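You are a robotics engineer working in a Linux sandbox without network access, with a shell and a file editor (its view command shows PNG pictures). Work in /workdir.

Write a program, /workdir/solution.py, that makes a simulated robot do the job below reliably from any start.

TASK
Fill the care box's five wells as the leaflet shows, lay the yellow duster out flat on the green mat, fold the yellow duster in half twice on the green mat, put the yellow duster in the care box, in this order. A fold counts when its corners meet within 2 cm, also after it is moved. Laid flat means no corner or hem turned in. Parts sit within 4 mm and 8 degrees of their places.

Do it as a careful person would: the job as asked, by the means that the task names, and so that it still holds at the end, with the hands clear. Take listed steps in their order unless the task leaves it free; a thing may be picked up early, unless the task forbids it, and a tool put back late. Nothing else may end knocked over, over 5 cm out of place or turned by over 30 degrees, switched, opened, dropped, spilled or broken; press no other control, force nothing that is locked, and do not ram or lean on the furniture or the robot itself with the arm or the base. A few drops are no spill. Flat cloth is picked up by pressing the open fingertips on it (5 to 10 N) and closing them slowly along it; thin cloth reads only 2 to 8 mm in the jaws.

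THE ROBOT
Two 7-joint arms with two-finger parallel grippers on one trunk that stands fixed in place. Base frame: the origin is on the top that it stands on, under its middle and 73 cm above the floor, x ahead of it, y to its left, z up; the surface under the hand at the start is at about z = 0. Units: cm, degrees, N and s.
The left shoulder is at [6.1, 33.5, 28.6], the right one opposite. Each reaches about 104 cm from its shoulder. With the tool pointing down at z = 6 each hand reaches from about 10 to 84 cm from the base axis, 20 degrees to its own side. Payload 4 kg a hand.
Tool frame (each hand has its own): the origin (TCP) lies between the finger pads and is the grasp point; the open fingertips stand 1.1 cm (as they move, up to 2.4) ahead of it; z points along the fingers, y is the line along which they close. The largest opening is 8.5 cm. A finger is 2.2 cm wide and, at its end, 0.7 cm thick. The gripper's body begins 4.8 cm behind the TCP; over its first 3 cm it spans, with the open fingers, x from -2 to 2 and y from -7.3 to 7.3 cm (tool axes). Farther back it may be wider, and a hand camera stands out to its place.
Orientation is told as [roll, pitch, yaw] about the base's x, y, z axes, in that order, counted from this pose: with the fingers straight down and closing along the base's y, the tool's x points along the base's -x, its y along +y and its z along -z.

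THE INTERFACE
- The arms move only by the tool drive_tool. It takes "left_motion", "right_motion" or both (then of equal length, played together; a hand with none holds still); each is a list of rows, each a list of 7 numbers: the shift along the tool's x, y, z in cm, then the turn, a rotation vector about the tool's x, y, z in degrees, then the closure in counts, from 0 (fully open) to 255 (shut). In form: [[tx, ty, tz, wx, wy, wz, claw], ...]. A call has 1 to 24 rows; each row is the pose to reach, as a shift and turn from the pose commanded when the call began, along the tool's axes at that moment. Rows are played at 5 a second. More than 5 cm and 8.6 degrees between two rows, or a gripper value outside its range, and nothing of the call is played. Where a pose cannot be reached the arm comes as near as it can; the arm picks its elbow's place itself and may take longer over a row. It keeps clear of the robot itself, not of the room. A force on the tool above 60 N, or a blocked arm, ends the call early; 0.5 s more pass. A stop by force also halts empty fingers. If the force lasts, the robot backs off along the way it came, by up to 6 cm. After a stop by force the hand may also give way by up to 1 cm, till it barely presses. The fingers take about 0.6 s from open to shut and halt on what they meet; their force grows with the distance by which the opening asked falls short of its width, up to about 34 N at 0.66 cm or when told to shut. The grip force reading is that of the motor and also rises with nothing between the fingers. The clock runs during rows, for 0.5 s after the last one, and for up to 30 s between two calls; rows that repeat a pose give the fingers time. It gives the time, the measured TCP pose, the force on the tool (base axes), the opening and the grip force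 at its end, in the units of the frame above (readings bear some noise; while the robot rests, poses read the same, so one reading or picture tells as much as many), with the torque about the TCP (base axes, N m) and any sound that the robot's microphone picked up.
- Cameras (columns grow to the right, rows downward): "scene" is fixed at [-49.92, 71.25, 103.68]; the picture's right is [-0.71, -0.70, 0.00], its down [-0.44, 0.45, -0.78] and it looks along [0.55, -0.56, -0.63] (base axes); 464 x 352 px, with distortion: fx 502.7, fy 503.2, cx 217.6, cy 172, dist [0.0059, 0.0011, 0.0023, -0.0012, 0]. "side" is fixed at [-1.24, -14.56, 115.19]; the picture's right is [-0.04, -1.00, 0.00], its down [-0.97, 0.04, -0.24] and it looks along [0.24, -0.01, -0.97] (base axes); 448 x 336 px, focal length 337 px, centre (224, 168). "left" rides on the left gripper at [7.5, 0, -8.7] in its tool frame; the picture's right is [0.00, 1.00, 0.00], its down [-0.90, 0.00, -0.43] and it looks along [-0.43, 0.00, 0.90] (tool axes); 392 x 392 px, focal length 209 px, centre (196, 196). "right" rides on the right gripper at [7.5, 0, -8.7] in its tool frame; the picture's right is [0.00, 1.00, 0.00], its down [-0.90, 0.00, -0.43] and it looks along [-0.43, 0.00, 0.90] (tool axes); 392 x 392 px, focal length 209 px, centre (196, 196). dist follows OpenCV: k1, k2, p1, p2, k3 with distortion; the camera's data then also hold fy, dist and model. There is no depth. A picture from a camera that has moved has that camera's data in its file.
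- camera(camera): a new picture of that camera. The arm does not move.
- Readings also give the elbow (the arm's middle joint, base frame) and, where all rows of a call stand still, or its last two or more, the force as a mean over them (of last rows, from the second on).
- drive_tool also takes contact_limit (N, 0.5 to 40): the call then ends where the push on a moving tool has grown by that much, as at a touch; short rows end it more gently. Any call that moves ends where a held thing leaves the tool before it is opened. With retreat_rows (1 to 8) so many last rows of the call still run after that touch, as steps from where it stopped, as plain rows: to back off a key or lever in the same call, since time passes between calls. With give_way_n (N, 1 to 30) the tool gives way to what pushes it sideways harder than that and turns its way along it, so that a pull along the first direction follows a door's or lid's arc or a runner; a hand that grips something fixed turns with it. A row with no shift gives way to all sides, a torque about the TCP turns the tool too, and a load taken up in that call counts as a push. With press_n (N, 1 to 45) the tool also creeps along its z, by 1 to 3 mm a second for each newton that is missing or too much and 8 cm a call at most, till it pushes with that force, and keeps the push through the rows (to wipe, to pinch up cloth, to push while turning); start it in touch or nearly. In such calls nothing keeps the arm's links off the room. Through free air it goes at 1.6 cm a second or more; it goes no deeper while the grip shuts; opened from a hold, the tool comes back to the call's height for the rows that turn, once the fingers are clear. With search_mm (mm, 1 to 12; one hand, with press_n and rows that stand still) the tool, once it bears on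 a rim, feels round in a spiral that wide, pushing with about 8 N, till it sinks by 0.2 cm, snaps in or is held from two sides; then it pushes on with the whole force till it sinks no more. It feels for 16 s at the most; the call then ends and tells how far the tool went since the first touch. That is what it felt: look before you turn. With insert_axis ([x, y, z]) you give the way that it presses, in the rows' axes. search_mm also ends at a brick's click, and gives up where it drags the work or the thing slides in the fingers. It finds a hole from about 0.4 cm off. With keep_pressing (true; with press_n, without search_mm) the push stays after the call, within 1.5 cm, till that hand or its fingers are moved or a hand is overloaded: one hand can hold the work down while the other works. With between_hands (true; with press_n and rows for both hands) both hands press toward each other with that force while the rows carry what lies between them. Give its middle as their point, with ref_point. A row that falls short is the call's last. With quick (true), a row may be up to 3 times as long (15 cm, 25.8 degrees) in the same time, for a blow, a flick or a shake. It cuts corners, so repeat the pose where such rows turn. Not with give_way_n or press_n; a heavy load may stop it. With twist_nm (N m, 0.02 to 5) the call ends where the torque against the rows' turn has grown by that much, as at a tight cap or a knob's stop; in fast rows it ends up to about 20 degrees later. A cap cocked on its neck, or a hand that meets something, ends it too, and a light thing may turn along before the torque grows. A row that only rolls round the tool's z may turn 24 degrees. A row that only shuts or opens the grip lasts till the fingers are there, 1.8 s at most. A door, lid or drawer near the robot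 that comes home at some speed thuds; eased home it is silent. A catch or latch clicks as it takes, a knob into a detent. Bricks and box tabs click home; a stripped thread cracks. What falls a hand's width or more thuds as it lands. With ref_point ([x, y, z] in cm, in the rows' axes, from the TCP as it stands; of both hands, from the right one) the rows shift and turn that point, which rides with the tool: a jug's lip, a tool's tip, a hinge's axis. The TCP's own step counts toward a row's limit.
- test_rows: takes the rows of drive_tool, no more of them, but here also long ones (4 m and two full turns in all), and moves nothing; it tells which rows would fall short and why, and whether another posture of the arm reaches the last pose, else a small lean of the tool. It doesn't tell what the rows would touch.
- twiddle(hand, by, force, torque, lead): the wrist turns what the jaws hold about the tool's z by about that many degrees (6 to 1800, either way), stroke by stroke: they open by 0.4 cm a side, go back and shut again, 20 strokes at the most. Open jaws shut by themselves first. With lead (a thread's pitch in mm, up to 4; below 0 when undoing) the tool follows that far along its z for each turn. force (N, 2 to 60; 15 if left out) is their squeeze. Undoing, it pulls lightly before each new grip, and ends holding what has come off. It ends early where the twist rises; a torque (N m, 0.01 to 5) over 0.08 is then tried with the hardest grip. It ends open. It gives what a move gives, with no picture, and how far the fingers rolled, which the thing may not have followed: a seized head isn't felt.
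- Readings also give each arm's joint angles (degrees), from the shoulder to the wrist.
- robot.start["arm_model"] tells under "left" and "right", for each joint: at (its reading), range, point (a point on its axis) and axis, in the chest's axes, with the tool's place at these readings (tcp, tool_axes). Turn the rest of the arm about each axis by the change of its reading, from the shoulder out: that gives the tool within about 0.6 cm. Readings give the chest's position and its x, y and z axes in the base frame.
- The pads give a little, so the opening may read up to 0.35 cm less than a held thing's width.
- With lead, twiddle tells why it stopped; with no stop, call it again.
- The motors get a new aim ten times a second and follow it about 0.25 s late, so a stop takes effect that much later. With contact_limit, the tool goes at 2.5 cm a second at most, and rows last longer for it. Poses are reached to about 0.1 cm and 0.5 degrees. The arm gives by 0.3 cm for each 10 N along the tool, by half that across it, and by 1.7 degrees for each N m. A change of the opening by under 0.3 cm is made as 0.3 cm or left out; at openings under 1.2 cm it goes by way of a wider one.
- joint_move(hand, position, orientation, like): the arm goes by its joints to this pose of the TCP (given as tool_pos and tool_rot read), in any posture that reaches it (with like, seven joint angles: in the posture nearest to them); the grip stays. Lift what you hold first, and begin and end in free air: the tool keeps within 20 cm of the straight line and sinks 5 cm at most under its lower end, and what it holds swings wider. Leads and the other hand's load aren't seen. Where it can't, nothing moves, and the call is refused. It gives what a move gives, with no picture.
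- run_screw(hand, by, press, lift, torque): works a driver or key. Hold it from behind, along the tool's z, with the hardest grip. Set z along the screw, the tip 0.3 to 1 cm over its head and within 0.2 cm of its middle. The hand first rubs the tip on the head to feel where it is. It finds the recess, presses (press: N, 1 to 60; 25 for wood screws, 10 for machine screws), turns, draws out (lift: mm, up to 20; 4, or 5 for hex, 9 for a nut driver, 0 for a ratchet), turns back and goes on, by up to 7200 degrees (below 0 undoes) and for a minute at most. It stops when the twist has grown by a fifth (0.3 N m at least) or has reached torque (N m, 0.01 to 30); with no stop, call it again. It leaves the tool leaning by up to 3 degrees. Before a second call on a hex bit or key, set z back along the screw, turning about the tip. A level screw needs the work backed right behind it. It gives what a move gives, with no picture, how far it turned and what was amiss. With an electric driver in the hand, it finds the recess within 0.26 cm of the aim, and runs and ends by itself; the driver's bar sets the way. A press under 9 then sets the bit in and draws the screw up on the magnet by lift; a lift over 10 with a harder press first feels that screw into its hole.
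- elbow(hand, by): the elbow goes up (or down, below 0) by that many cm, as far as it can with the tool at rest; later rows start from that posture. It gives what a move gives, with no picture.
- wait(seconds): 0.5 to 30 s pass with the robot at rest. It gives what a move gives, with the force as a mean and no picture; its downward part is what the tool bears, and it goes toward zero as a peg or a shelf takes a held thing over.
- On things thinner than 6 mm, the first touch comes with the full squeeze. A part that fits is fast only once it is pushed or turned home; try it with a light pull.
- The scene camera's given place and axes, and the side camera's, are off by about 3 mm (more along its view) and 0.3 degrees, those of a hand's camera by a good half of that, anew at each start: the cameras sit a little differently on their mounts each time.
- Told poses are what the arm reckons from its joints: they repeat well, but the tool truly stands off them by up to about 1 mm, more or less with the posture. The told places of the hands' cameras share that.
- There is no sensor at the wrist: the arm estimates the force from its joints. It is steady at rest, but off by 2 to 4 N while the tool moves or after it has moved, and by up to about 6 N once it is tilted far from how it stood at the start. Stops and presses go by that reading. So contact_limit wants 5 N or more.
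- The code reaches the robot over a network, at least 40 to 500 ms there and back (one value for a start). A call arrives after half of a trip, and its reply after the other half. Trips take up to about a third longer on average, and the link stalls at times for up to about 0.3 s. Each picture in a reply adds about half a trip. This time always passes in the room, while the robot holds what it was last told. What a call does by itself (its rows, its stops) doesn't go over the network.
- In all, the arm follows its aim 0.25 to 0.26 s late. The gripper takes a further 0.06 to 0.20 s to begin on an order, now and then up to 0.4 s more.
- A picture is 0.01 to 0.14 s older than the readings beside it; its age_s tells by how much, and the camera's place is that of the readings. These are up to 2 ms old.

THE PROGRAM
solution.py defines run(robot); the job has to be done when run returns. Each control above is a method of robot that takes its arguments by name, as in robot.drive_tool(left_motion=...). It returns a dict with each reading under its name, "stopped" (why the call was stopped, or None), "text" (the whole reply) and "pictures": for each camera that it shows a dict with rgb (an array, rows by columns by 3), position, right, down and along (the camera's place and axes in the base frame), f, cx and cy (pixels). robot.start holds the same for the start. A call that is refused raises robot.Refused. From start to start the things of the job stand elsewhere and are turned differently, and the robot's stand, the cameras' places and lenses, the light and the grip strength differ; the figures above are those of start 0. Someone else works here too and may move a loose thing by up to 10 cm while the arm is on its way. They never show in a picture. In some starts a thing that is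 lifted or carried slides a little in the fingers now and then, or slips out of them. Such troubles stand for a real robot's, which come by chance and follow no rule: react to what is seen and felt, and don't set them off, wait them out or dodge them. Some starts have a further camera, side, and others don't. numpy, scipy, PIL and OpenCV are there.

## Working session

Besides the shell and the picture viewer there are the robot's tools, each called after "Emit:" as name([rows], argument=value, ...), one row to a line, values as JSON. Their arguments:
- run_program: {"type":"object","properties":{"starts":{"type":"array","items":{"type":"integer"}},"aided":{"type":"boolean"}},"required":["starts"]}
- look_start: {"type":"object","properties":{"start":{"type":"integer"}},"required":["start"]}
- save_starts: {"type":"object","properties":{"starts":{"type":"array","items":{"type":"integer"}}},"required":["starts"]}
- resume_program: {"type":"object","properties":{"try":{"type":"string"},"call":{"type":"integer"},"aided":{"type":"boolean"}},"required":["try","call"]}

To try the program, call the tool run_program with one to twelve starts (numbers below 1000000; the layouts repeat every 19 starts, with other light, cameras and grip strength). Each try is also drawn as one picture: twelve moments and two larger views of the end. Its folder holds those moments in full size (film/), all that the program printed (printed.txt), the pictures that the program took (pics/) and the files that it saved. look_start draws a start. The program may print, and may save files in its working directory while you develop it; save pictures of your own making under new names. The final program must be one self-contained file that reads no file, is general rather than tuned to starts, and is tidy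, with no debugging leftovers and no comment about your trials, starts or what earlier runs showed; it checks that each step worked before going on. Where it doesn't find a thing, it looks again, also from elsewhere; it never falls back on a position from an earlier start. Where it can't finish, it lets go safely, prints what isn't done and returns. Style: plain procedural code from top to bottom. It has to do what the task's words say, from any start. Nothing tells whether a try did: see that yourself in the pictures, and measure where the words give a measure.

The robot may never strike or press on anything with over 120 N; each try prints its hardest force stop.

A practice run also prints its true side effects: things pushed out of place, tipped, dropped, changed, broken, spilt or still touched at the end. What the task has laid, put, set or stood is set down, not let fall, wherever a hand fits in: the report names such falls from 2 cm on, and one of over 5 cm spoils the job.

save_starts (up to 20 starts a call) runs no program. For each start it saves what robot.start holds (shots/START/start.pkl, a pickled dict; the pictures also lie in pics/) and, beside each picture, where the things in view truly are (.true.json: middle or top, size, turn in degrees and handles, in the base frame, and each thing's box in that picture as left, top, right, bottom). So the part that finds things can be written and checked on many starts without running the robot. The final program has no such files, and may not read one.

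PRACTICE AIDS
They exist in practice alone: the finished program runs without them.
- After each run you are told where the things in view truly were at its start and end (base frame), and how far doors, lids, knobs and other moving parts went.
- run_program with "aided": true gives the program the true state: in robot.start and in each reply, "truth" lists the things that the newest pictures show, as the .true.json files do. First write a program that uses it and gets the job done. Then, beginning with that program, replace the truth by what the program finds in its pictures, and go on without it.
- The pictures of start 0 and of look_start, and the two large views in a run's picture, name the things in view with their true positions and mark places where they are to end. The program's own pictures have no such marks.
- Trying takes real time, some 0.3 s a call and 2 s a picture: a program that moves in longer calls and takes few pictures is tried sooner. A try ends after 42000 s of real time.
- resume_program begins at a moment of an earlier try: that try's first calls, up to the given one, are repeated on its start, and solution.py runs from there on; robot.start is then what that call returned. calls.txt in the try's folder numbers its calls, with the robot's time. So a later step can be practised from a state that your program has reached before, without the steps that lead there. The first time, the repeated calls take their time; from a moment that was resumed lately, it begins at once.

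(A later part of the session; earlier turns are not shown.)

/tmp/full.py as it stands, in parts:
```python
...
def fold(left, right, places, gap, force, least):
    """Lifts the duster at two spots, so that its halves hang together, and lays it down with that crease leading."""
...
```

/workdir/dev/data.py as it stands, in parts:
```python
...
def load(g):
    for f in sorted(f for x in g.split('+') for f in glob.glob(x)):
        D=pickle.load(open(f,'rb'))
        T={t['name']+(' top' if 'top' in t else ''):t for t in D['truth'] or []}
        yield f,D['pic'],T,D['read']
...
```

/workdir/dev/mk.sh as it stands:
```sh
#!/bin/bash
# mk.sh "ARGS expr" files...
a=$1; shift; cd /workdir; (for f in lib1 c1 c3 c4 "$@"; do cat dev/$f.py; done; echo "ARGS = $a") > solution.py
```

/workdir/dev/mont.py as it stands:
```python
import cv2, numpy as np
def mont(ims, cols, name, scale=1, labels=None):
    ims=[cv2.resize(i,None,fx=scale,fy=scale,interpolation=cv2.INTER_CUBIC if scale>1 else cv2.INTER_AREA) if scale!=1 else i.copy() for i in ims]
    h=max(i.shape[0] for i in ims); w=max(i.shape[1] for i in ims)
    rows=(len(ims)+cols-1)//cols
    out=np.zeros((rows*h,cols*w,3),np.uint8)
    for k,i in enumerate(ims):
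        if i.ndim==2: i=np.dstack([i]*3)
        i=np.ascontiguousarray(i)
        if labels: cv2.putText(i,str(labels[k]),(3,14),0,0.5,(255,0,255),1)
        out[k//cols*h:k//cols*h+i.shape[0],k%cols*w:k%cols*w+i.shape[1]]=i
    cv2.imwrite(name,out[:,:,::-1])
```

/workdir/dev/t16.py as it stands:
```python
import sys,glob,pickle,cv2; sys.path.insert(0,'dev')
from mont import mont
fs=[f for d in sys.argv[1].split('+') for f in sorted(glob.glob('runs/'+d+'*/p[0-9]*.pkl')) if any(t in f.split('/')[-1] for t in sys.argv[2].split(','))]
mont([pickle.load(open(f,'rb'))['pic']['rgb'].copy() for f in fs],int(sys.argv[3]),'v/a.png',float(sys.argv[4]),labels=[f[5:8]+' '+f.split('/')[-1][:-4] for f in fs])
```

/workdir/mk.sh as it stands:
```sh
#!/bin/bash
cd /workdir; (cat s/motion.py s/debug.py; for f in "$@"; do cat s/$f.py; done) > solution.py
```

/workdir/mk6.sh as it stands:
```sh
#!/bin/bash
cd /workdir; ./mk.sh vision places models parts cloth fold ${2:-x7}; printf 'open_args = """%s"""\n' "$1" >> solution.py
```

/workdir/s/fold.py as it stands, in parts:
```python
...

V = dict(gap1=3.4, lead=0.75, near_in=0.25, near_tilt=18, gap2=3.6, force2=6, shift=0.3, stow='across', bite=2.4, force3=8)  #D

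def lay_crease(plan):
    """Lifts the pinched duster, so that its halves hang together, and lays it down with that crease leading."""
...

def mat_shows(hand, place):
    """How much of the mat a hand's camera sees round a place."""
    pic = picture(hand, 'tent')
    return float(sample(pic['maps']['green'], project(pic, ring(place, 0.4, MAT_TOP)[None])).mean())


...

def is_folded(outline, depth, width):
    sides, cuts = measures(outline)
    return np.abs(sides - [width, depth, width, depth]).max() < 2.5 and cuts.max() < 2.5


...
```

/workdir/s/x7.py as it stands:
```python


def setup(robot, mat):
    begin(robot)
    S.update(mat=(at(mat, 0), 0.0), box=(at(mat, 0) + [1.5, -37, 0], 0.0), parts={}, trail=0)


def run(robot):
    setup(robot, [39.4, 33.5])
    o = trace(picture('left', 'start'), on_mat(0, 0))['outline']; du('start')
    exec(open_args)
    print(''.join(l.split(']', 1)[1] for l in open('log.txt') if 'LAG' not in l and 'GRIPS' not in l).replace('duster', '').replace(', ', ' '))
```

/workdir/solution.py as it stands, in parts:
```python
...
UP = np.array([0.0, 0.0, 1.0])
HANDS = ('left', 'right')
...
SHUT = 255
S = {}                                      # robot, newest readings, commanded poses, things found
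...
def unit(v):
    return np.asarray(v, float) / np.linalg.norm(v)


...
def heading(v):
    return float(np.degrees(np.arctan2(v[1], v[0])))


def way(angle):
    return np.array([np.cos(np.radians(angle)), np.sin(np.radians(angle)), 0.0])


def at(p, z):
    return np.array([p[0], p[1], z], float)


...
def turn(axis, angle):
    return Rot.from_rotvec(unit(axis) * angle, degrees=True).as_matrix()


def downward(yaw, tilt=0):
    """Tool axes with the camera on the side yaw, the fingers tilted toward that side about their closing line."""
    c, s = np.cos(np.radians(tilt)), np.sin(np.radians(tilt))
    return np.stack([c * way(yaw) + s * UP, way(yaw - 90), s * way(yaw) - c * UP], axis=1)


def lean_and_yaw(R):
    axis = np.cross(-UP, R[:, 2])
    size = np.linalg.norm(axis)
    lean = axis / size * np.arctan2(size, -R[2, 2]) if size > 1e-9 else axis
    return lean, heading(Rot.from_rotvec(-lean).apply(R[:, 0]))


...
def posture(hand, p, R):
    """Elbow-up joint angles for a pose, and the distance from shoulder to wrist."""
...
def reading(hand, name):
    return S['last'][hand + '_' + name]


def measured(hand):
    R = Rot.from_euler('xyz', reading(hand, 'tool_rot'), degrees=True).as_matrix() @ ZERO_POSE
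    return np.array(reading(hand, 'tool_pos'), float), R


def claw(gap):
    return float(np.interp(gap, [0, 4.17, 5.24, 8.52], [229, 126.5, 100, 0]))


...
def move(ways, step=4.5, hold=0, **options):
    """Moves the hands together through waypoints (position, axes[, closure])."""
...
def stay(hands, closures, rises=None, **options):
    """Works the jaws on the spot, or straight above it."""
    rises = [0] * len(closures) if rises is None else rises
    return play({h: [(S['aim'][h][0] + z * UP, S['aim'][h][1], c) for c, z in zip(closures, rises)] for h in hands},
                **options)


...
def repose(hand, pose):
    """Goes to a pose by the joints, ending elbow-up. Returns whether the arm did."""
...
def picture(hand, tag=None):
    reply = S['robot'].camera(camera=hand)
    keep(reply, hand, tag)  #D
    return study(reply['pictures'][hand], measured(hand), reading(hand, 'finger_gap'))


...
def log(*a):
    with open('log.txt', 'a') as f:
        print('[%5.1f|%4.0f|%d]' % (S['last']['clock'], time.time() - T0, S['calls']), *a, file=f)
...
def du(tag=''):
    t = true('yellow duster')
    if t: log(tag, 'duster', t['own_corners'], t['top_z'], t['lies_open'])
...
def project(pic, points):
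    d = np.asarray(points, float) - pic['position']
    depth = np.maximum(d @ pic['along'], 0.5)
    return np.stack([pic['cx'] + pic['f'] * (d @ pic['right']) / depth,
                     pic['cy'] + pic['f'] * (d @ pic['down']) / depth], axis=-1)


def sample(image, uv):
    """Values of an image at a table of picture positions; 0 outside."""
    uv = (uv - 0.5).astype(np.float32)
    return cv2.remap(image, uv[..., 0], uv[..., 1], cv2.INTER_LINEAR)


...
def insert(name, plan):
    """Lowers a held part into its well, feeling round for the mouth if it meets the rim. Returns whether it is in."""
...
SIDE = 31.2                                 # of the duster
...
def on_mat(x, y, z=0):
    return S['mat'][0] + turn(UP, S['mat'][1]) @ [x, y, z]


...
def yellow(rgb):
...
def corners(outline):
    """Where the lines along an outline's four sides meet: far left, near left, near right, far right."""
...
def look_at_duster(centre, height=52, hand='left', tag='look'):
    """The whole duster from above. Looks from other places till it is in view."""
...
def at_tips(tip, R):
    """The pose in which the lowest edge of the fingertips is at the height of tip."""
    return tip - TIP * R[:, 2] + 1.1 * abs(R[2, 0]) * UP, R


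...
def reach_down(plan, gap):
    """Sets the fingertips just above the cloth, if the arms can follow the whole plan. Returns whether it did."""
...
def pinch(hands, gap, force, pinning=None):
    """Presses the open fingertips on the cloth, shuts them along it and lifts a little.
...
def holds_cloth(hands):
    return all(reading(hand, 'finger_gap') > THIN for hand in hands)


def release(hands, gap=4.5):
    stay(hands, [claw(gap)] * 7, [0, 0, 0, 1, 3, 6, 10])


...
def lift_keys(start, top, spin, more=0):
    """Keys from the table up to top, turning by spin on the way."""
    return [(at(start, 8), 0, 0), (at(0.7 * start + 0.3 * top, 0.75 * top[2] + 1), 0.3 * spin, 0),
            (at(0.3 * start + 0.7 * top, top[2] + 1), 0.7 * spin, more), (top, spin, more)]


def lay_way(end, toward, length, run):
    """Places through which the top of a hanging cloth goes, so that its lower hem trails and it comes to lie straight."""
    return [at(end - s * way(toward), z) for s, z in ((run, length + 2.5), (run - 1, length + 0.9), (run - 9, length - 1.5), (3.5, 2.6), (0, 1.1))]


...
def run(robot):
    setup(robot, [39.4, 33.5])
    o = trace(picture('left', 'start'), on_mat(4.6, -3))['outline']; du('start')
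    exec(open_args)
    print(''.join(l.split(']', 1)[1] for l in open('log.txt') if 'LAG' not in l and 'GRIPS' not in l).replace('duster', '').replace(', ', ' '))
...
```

View /workdir/v/a.png

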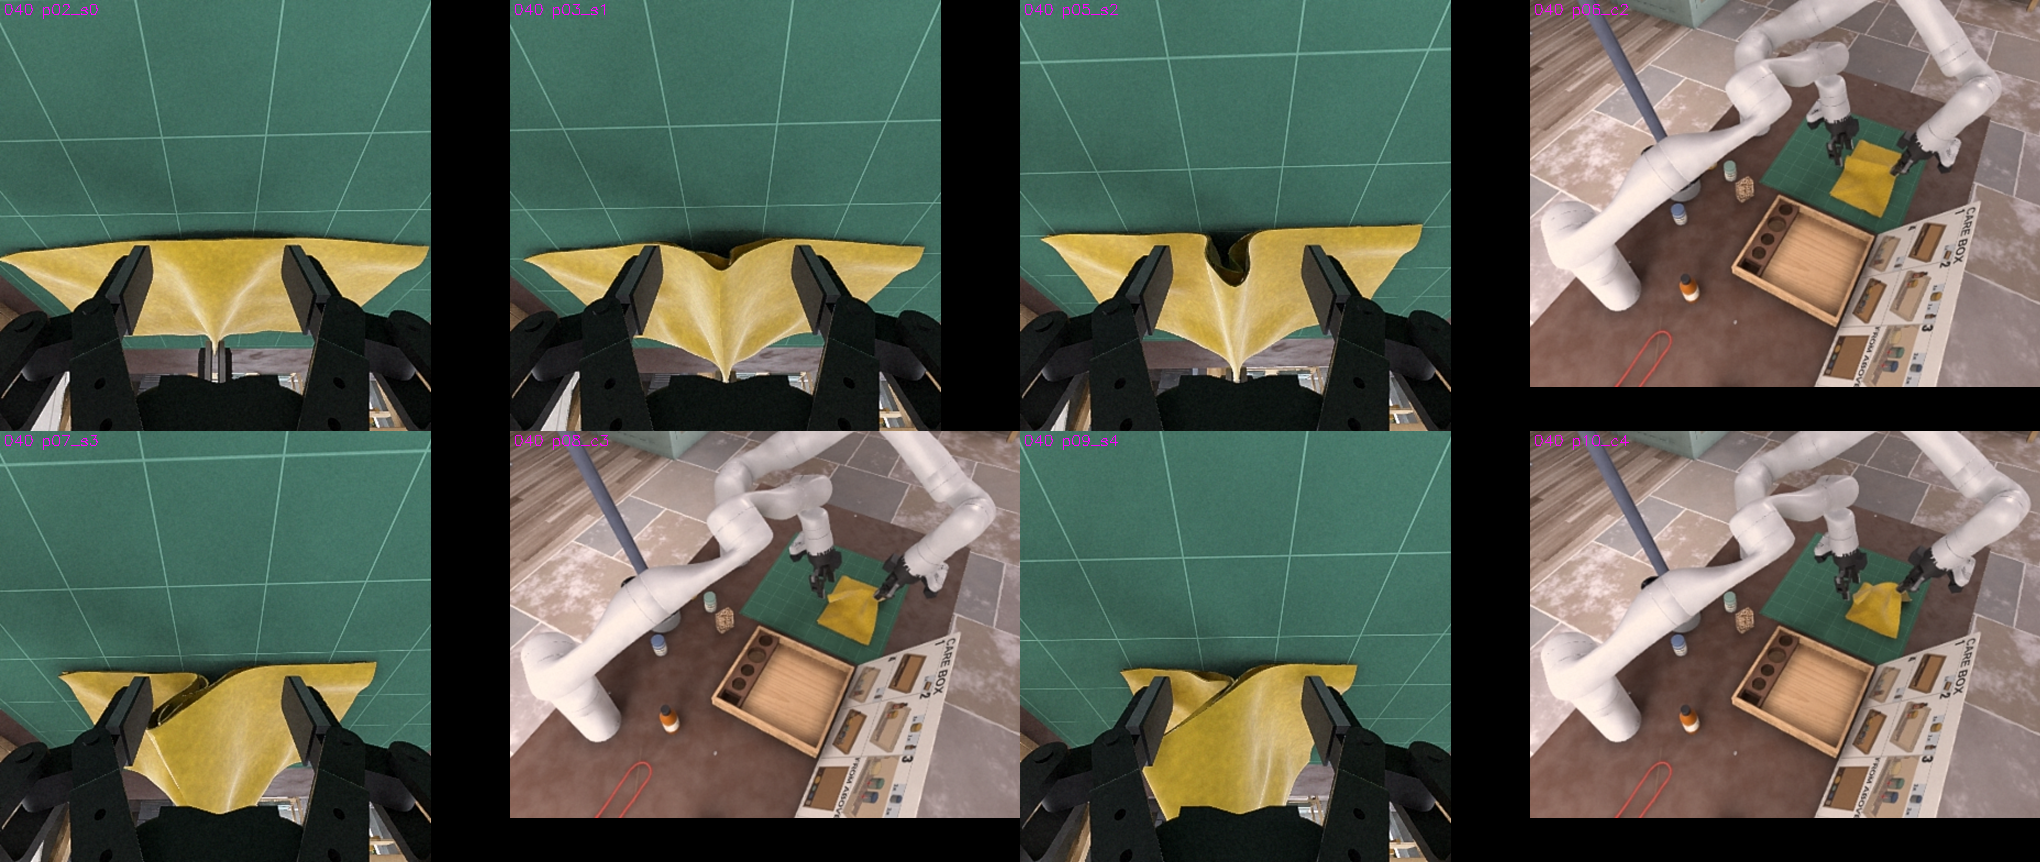

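```bash
cd /workdir && python3 - <<'E'
s=open('s/fold.py').read()
a=s.index('def mat_shows'); b=s.index('def is_folded')
s=s[:a]+'''def open_side(near, yaw):
    """The middle of the strip's open side as the right hand's camera sees it, and how far apart its corners are."""
    pic = picture('right', 'arch')
    local = np.stack(np.meshgrid(np.arange(-2, 8, 0.1), np.arange(-18, 18, 0.1), [0.55], indexing='ij'), axis=-1)[:, :, 0]
    cloth = yellow(sample(pic['rgb'].astype(np.float32), project(pic, near + local @ turn(UP, yaw).T)))
    edge = cloth.argmax(axis=0)
    depth = int(np.median(edge[cloth.any(axis=0) & (np.abs(np.abs(local[0, :, 1]) - 5.5) < 2.5)]))
    along = local[0, cloth[:depth + 25].sum(axis=0) > 4, 1]
    return near + local[depth, 0, 0] * way(yaw) + (along[0] + along[-1]) / 2 * way(yaw + 90), along[-1] - along[0]


def crease_plan(left, right, yaw, poses):
    """The plan by which two hands that face each other fold the strip."""
    middle, places = at(left + right, 0) / 2, lay_way(on_mat(4.6, -15), -90, 13.8, 28)
    return dict(cost=0, poses=poses, grips={'left': (at(left - middle, 0), yaw), 'right': (at(right - middle, 0), yaw + 180)},
                lift=lift_keys(middle, places[0], -yaw), lay=[(place, -yaw, 0) for place in places[1:]])


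def fold_again(outline):
    """Folds the strip in half.

    The left hand pinches the crease and draws it up and back. That raises both layers of the open side in an arch,
    which the right hand takes by its faces.
    """
    far_left, near_left, near_right, far_right = corners(outline)
    far, near = ((a + b) / 2 + V['shift'] * unit(a - b) for a, b in ((far_left, far_right), (near_left, near_right)))
    yaw = heading(far - near)
    left, back, R = at(far - 1.6 * way(yaw), 0.5), way(yaw), downward(yaw, -17)
    poses = {'left': at_tips(left, downward(yaw, -12)), 'right': at_tips(at(near + back, 5), downward(yaw + 180, -20))}
    plan, (p, axes) = crease_plan(left, near + 1.8 * back, yaw, poses), poses['right']
    if reach_down(plan, 4.4) or repose('right', (p + [-4, -20, 16], axes)) and reach_down(plan, 4.4):
        pinch(['left'], 4.4, 6)
        for draw in (2.2, 3.2, 4.2):
            move({'left': [at_tips(at(left + s * back, 5), R) for s in (draw - 2.2, draw)]}, step=1.5, hold=1)
            middle, span = open_side(near, yaw)
            du('arch'); log('ARCH', middle, span)  #D
            if span < SIDE - 4.6:
                break
        left, right = at(left + (draw + 0.4) * back, 3), at(middle + 1.8 * back + V['shift'] * way(yaw + 90), V['low'])
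        move({'right': [(*at_tips(at(right, 5), axes), claw(6.5))]}, hold=1)
        move({'left': [at_tips(left, R)], 'right': [at_tips(right, axes)]}, step=1.5, hold=1)
        picture('right', 'down_r')  #D
        stay(['right'], [claw(4), claw(2.5), claw(1.3), SHUT, SHUT])
        log('GAPS', [reading(h, 'finger_gap') for h in HANDS]); picture('right', 'ridge_r')  #D
        if holds_cloth(HANDS):
            lay_crease(crease_plan(left, right, yaw, poses))
            log('GAPS', [reading(h, 'finger_gap') for h in HANDS]); picture('right', 'laid_r')  #D
        release(HANDS, 5)
        picture('right', 'free_r')  #D
    return look_at_duster(on_mat(4.6, -9, 0.7), 30, 'right', tag='fold2')


'''+s[b:]
s=s.replace("V = dict(gap1=3.4, lead=0.75, near_in=0.25, near_tilt=18, gap2=3.6, force2=6, shift=0.3,","V = dict(gap1=3.0, lead=0.2, low=1.3, shift=0.3,")
open('s/fold.py','w').write(s)
s=open('s/x7.py').read().replace("on_mat(0, 0))['outline']","on_mat(4.6, -3))['outline']")
open('s/x7.py','w').write(s)
E
./mk6.sh "o = fold_again(o)['outline']; pairs('fold2')
if is_folded(o, SIDE / 2, SIDE / 2): stow(o); pairs('stow')"
cat > /tmp/t.py <<'E'
import pickle,glob,sys
sys.path.insert(0,'/workdir')
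import solution as so, numpy as np
for f in sorted(glob.glob('/workdir/runs/040_start10/p0[235]_s*.pkl')):
    d=pickle.load(open(f,'rb')); so.picture=lambda *a: d['pic']
    print(so.open_side(np.array([36.2,30.9,0]),1))
E
python3 /tmp/t.py
```

```text
(array([36.81, 30.31,  0.  ]), np.float64(32.000000000000455))
(array([37.61, 30.47,  0.  ]), np.float64(29.900000000000425))
(array([39.1 , 30.65,  0.  ]), np.float64(26.400000000000375))
```

```bash
cd /workdir && sed -i 's/if span < SIDE - 4.6:/if span < SIDE - 3.8:/' s/fold.py && ./mk6.sh "o = fold_again(o)['outline']; pairs('fold2')
if is_folded(o, SIDE / 2, SIDE / 2): stow(o); pairs('stow')"; python3 -c "import solution"
```

```text
(no output)
```

Emit:
resume_program(try="025_start10", call=82, aided=true)

```text
start 10: the program ran to its end; ended at 274 s after 44 calls; force stops 0; side effects: none; picture: runs/041_start10/film.png
truly, at the start (base frame, cm): oak oil bottle middle [21.7, -25.6, 5.3], turned 153.0 degrees; beeswax jar middle [1.4, 11.4, 2.4], turned 41.0 degrees; green touch-up pot middle [10.1, 10.2, 2.8], turned 60.0 degrees; blue touch-up pot middle [6.2, -9.4, 2.8], turned -155.0 degrees; cork block middle [17.7, 5.9, 3.5], turned 155.0 degrees; yellow duster middle [37.9, 67.2, 1.8], its own corners [[43.8, 71.5, 0.1], [37.8, 66.5, 0.3], [25.7, 63.7, 0.1], [36.2, 77.9, -0.3]], 31% lying open; green mat top [39.5, 33.5, 0.2], turned -90.0 degrees; care box top [44.1, -3.5, 0.8], turned -90.0 degrees; care box middle [41.0, -3.5, 1.8], turned -90.0 degrees; care leaflet middle [65.4, -9.0, 13.3], turned -90.0 degrees
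truly, at the end (base frame, cm): oak oil bottle middle [21.7, -25.6, 5.3], turned 153.0 degrees; beeswax jar middle [1.4, 11.4, 2.4], turned 41.0 degrees; green touch-up pot middle [10.1, 10.2, 2.8], turned 60.0 degrees; blue touch-up pot middle [6.2, -9.4, 2.8], turned -155.0 degrees; cork block middle [17.7, 5.9, 3.5], turned 155.0 degrees; yellow duster middle [43.4, -3.1, 1.2], its own corners [[36.1, 4.6, 1.0], [36.4, 4.8, 1.5], [35.4, 3.7, 0.9], [36.4, 4.5, 0.9]], 26% lying open; green mat top [39.5, 33.5, 0.2], turned -90.0 degrees; care box top [44.1, -3.5, 0.8], turned -90.0 degrees; care box middle [41.0, -3.5, 1.8], turned -90.0 degrees; care leaflet middle [65.4, -9.0, 13.3], turned -90.0 degrees
 start  [[36.8 46.1 0.3] [36.3 46.5 0.3] [35.9 14.9 1.0] [36.5 14.8 0.3]] 1.8 0.51
 pinched [0.55] [0.53] gap 4.4 F 6
 arch  [[39.1 43.3 0.3] [38.9 43.5 0.4] [38.7 17.9 1.0] [39.1 17.6 0.3]] 6.7 0.42
 ARCH [38.74 30.67  0.  ] 26.70000000000038
 GAPS [0.53 0.43]
 ridge  [[39.0 43.2 0.3] [38.7 43.2 0.3] [38.2 18.6 1.0] [38.6 18.4 0.3]] 4.8 0.42
 hang  [[35.2 47.0 3.9] [35.0 50.0 4.9] [34.7 46.0 4.3] [35.5 47.0 3.4]] 18.9 0.08
 laid  [[34.7 30.8 0.3] [34.5 30.3 0.8] [34.3 29.2 0.3] [35.3 30.5 0.3]] 4.6 0.23
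 GAPS [0.53 0.48]
 TEST right hand would fall short: row 9 10 (row 9: joint 7 at its end (1 is at the shoulder); short by 0.3 cm and 87.0 degrees; another posture of the arm reaches the last pose)
 TEST right hand would fall short: row 9 10 (row 9: joint 7 at its end (1 is at the shoulder); short by 1.2 cm and 85.0 degrees; another posture of the arm reaches the last pose)
 TEST right hand would fall short: row 9 10 (row 9: joint 7 at its end (1 is at the shoulder); short by 1.2 cm and 88.0 degrees; another posture of the arm reaches the last pose)
 TEST right hand would fall short: row 4 5 6 7 8 9 10 (row 4: the arm would meet the other arm; short by 5.3 cm and 23.0 degrees; another posture of the arm reaches the last pose)
 TEST right hand would fall short: row 9 10 (row 9: joint 7 at its end (1 is at the shoulder); short by 2.5 cm and 89.0 degrees; another posture of the arm reaches the last pose)
 fold2  [[34.7 30.7 0.3] [34.5 30.3 0.9] [34.2 29.1 0.3] [35.3 30.4 0.3]] 2.6 0.27
 area 261 sides cuts [16.4 15.8 16.4 16.1] [0.3 0.6 0.4 0.2]
 RESULT fold2 [0.7 0.7 1.0 1.4 1.7 1.7]
 pinched [0.72] [0.65] gap 3.1 F 8
 taken  [[34.7 31.0 0.4] [34.5 30.6 0.9] [34.2 29.4 0.3] [35.3 30.7 0.3]] 4.1 0.25
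 carried  [[36.1 4.6 1.0] [36.4 4.8 1.5] [35.4 3.8 0.9] [36.4 4.6 0.9]] 3.9 0.25
 stow  [[36.1 4.6 1.0] [36.4 4.8 1.5] [35.4 3.7 0.9] [36.4 4.5 0.9]] 2.6 0.26
 area 261 sides cuts [16.3 16.5 16.1 15.8] [0.3 0.8 0.1 0.3]
 RESULT stow [0.3 0.6 0.7 1.1 1.3 1.6]
```

```bash
cd /workdir; d=$(ls -d runs/* | tail -1); python3 dev/t16.py ${d#runs/} arch,_r,_s.,fold2,stow 5 0.95
```

```text
(no output)
```

View /workdir/v/a.png

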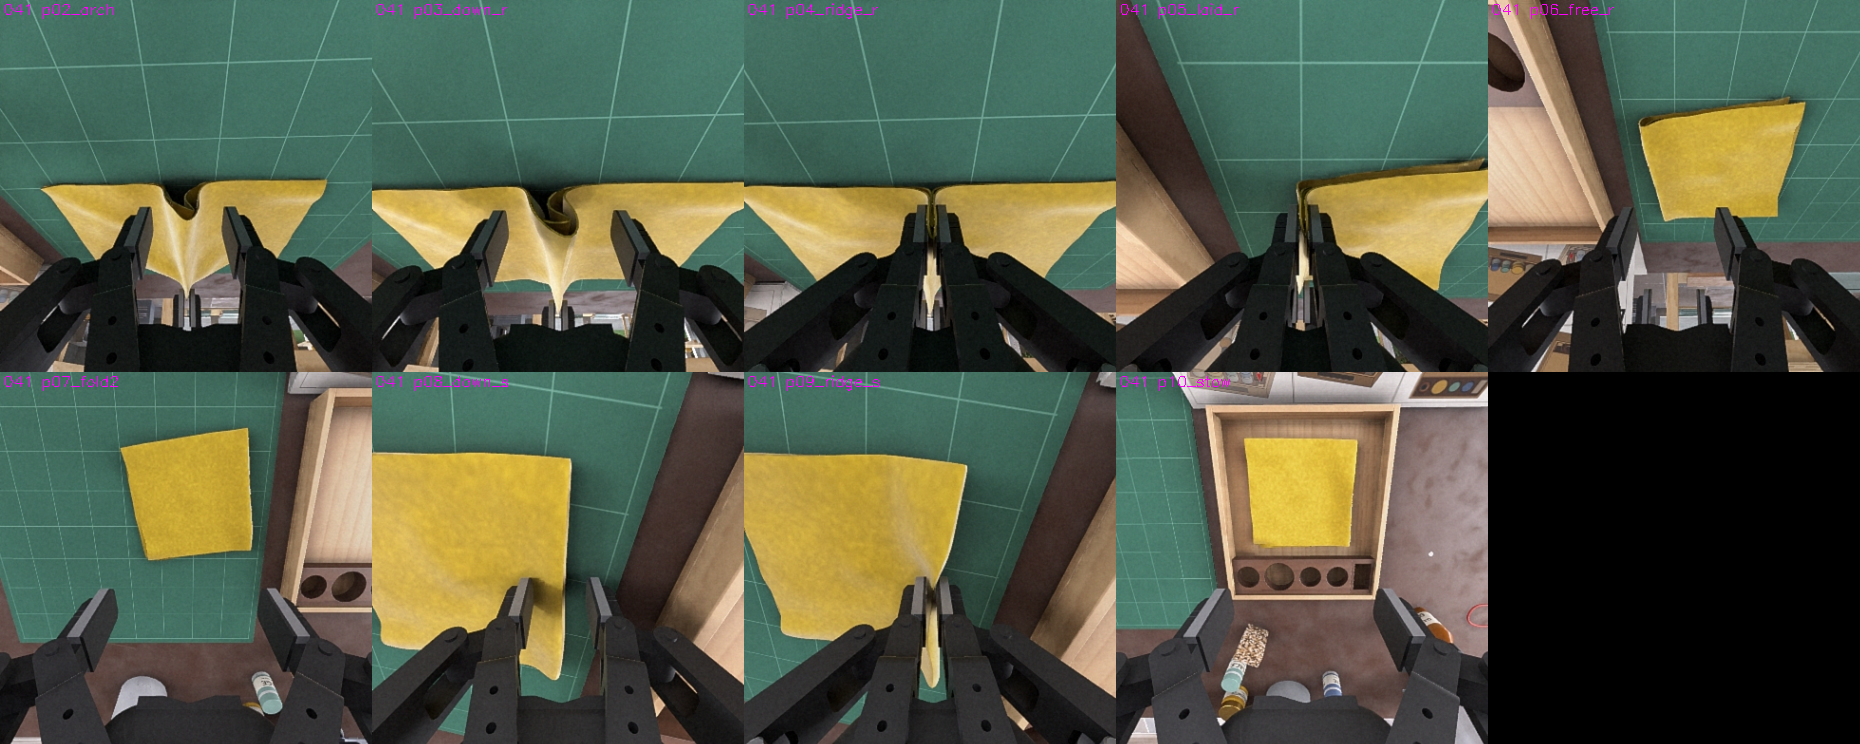

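```bash
cd /workdir; cat > /tmp/t.py <<'E'
import pickle,glob,sys
sys.path.insert(0,'/workdir')
import solution as so, numpy as np
for f in sorted(glob.glob('/workdir/runs/%s/p[0-9]*.pkl'%sys.argv[1])):
    d=pickle.load(open(f,'rb')); so.S['last']=d['read']
    print(f.split('/')[-1], *[(np.round(d['read'][h+'_joint angles']).astype(int), np.round(so.posture(h,*so.measured(h))[0]).astype(int)) for h in ('right',)], np.round(so.measured('right')[0]), round(so.lean_and_yaw(so.measured('right')[1])[1]))
E
python3 /tmp/t.py 041_start10 | sed 's/array//g'; sed -n 83,130p runs/041_start10/calls.txt | awk '{printf "%s:%s:%s ", $1,$2,$4}'; echo; grep -h "TEST\|ASKEW\|REFUSED" runs/032_*/log.txt | cut -d']' -f2- | sed 's/row [0-9, ]*(row [0-9]*://; s/short by.*//; s/ASKEW \([a-z]*\).*/ASKEW \1/' | cut -c1-90 | sort | uniq -c | sort -rn | head -20
```

```text
p01_start.pkl (([ 45,  10, -16, 105,   2,  66, -61]), ([ 59,   9,   0, 105,   0,  65, -58])) [24. -3. 26.] 0
p02_arch.pkl (([ 62,  67, -35,  46,  54,  75,  86]), ([73, 63,  0, 47, 21, 66, 98])) [36. 31.  8.] 179
p03_down_r.pkl (([ 60,  72, -35,  43,  56,  72,  88]), ([70, 68,  0, 44, 22, 63, 99])) [40. 31.  4.] 179
p04_ridge_r.pkl (([ 60,  72, -35,  43,  56,  72,  88]), ([ 70,  68,   0,  44,  21,  63, 100])) [40. 31.  4.] 179
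p05_laid_r.pkl (([ 49,  57, -35,  81,  60,  57,  73]), ([68, 51,  0, 82, 27, 42, 93])) [37. 19.  4.] -180
p06_free_r.pkl (([ 48,  49, -39,  78,  53,  66,  80]), ([68, 43,  0, 79, 22, 53, 99])) [37. 18. 14.] -180
p07_fold2.pkl (([ 64,  51,  -2,  47,   8,  79, -66]), ([ 65,  51,   0,  47,   7,  79, -66])) [38. 25. 20.] 0
p08_down_s.pkl (([ 45,  55,  -9,  71,   3,  49, -43]), ([ 50,  55,   0,  71,  -7,  49, -36])) [44. 16.  3.] 9
p09_ridge_s.pkl (([ 47,  56,  -8,  68,   3,  52, -44]), ([ 51,  55,   0,  68,  -6,  53, -38])) [44. 18.  5.] 9
p10_stow.pkl (([ 43,  17,  -5, 100,   8,  58, -52]), ([ 47,  17,   0, 100,   7,  58, -50])) [38. -4. 24.] 0
83:191.9:camera 84:192.2:test_rows 85:199.0:drive_tool 86:202.4:drive_tool 87:203.7:drive_tool 88:212.2:drive_tool 89:214.0:drive_tool 90:215.7:drive_tool 91:215.9:camera 92:217.8:drive_tool 93:219.3:drive_tool 94:219.4:camera 95:227.4:drive_tool 96:227.5:camera 97:231.5:drive_tool 98:234.4:drive_tool 99:234.6:camera 100:239.1:drive_tool 101:239.2:camera 102:239.5:test_rows 103:242.2:drive_tool 104:242.3:test_rows 105:242.5:test_rows 106:242.7:test_rows 107:242.8:test_rows 108:243.0:test_rows 109:244.2:drive_tool 110:246.3:drive_tool 111:254.9:joint_move 112:256.1:wait 113:257.3:drive_tool 114:257.4:camera 115:257.7:test_rows 116:260.3:drive_tool 117:261.6:drive_tool 118:261.7:camera 119:264.5:drive_tool 120:266.4:drive_tool 121:266.5:camera 122:270.1:drive_tool 123:272.7:drive_tool 124:272.9:test_rows 125:274.1:drive_tool 126:274.3:camera 
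     75  TEST left hand would fall short:  the arm would meet the other arm; 
     35  TEST left hand would fall short:  the arm would meet the robot's body; 
     32  TEST right hand would fall short:  the arm would meet the robot's body; 
     15  TEST right hand would fall short:  joint 6, 7 at its end (1 is at the shoulder); 
     11  TEST right hand would fall short:  joint 7 at its end (1 is at the shoulder); 
     11  TEST right hand would fall short:  joint 4 at its end (1 is at the shoulder); 
     11  ASKEW left
      6  TEST left hand would fall short:  joint 7 at its end (1 is at the shoulder); 
      5  ASKEW right
      2  TEST right hand would fall short:  the arm would meet the other arm; 
      1  REFUSED right [ 31.18 -20.4   26.  ] it found no way there; nothing moved
```

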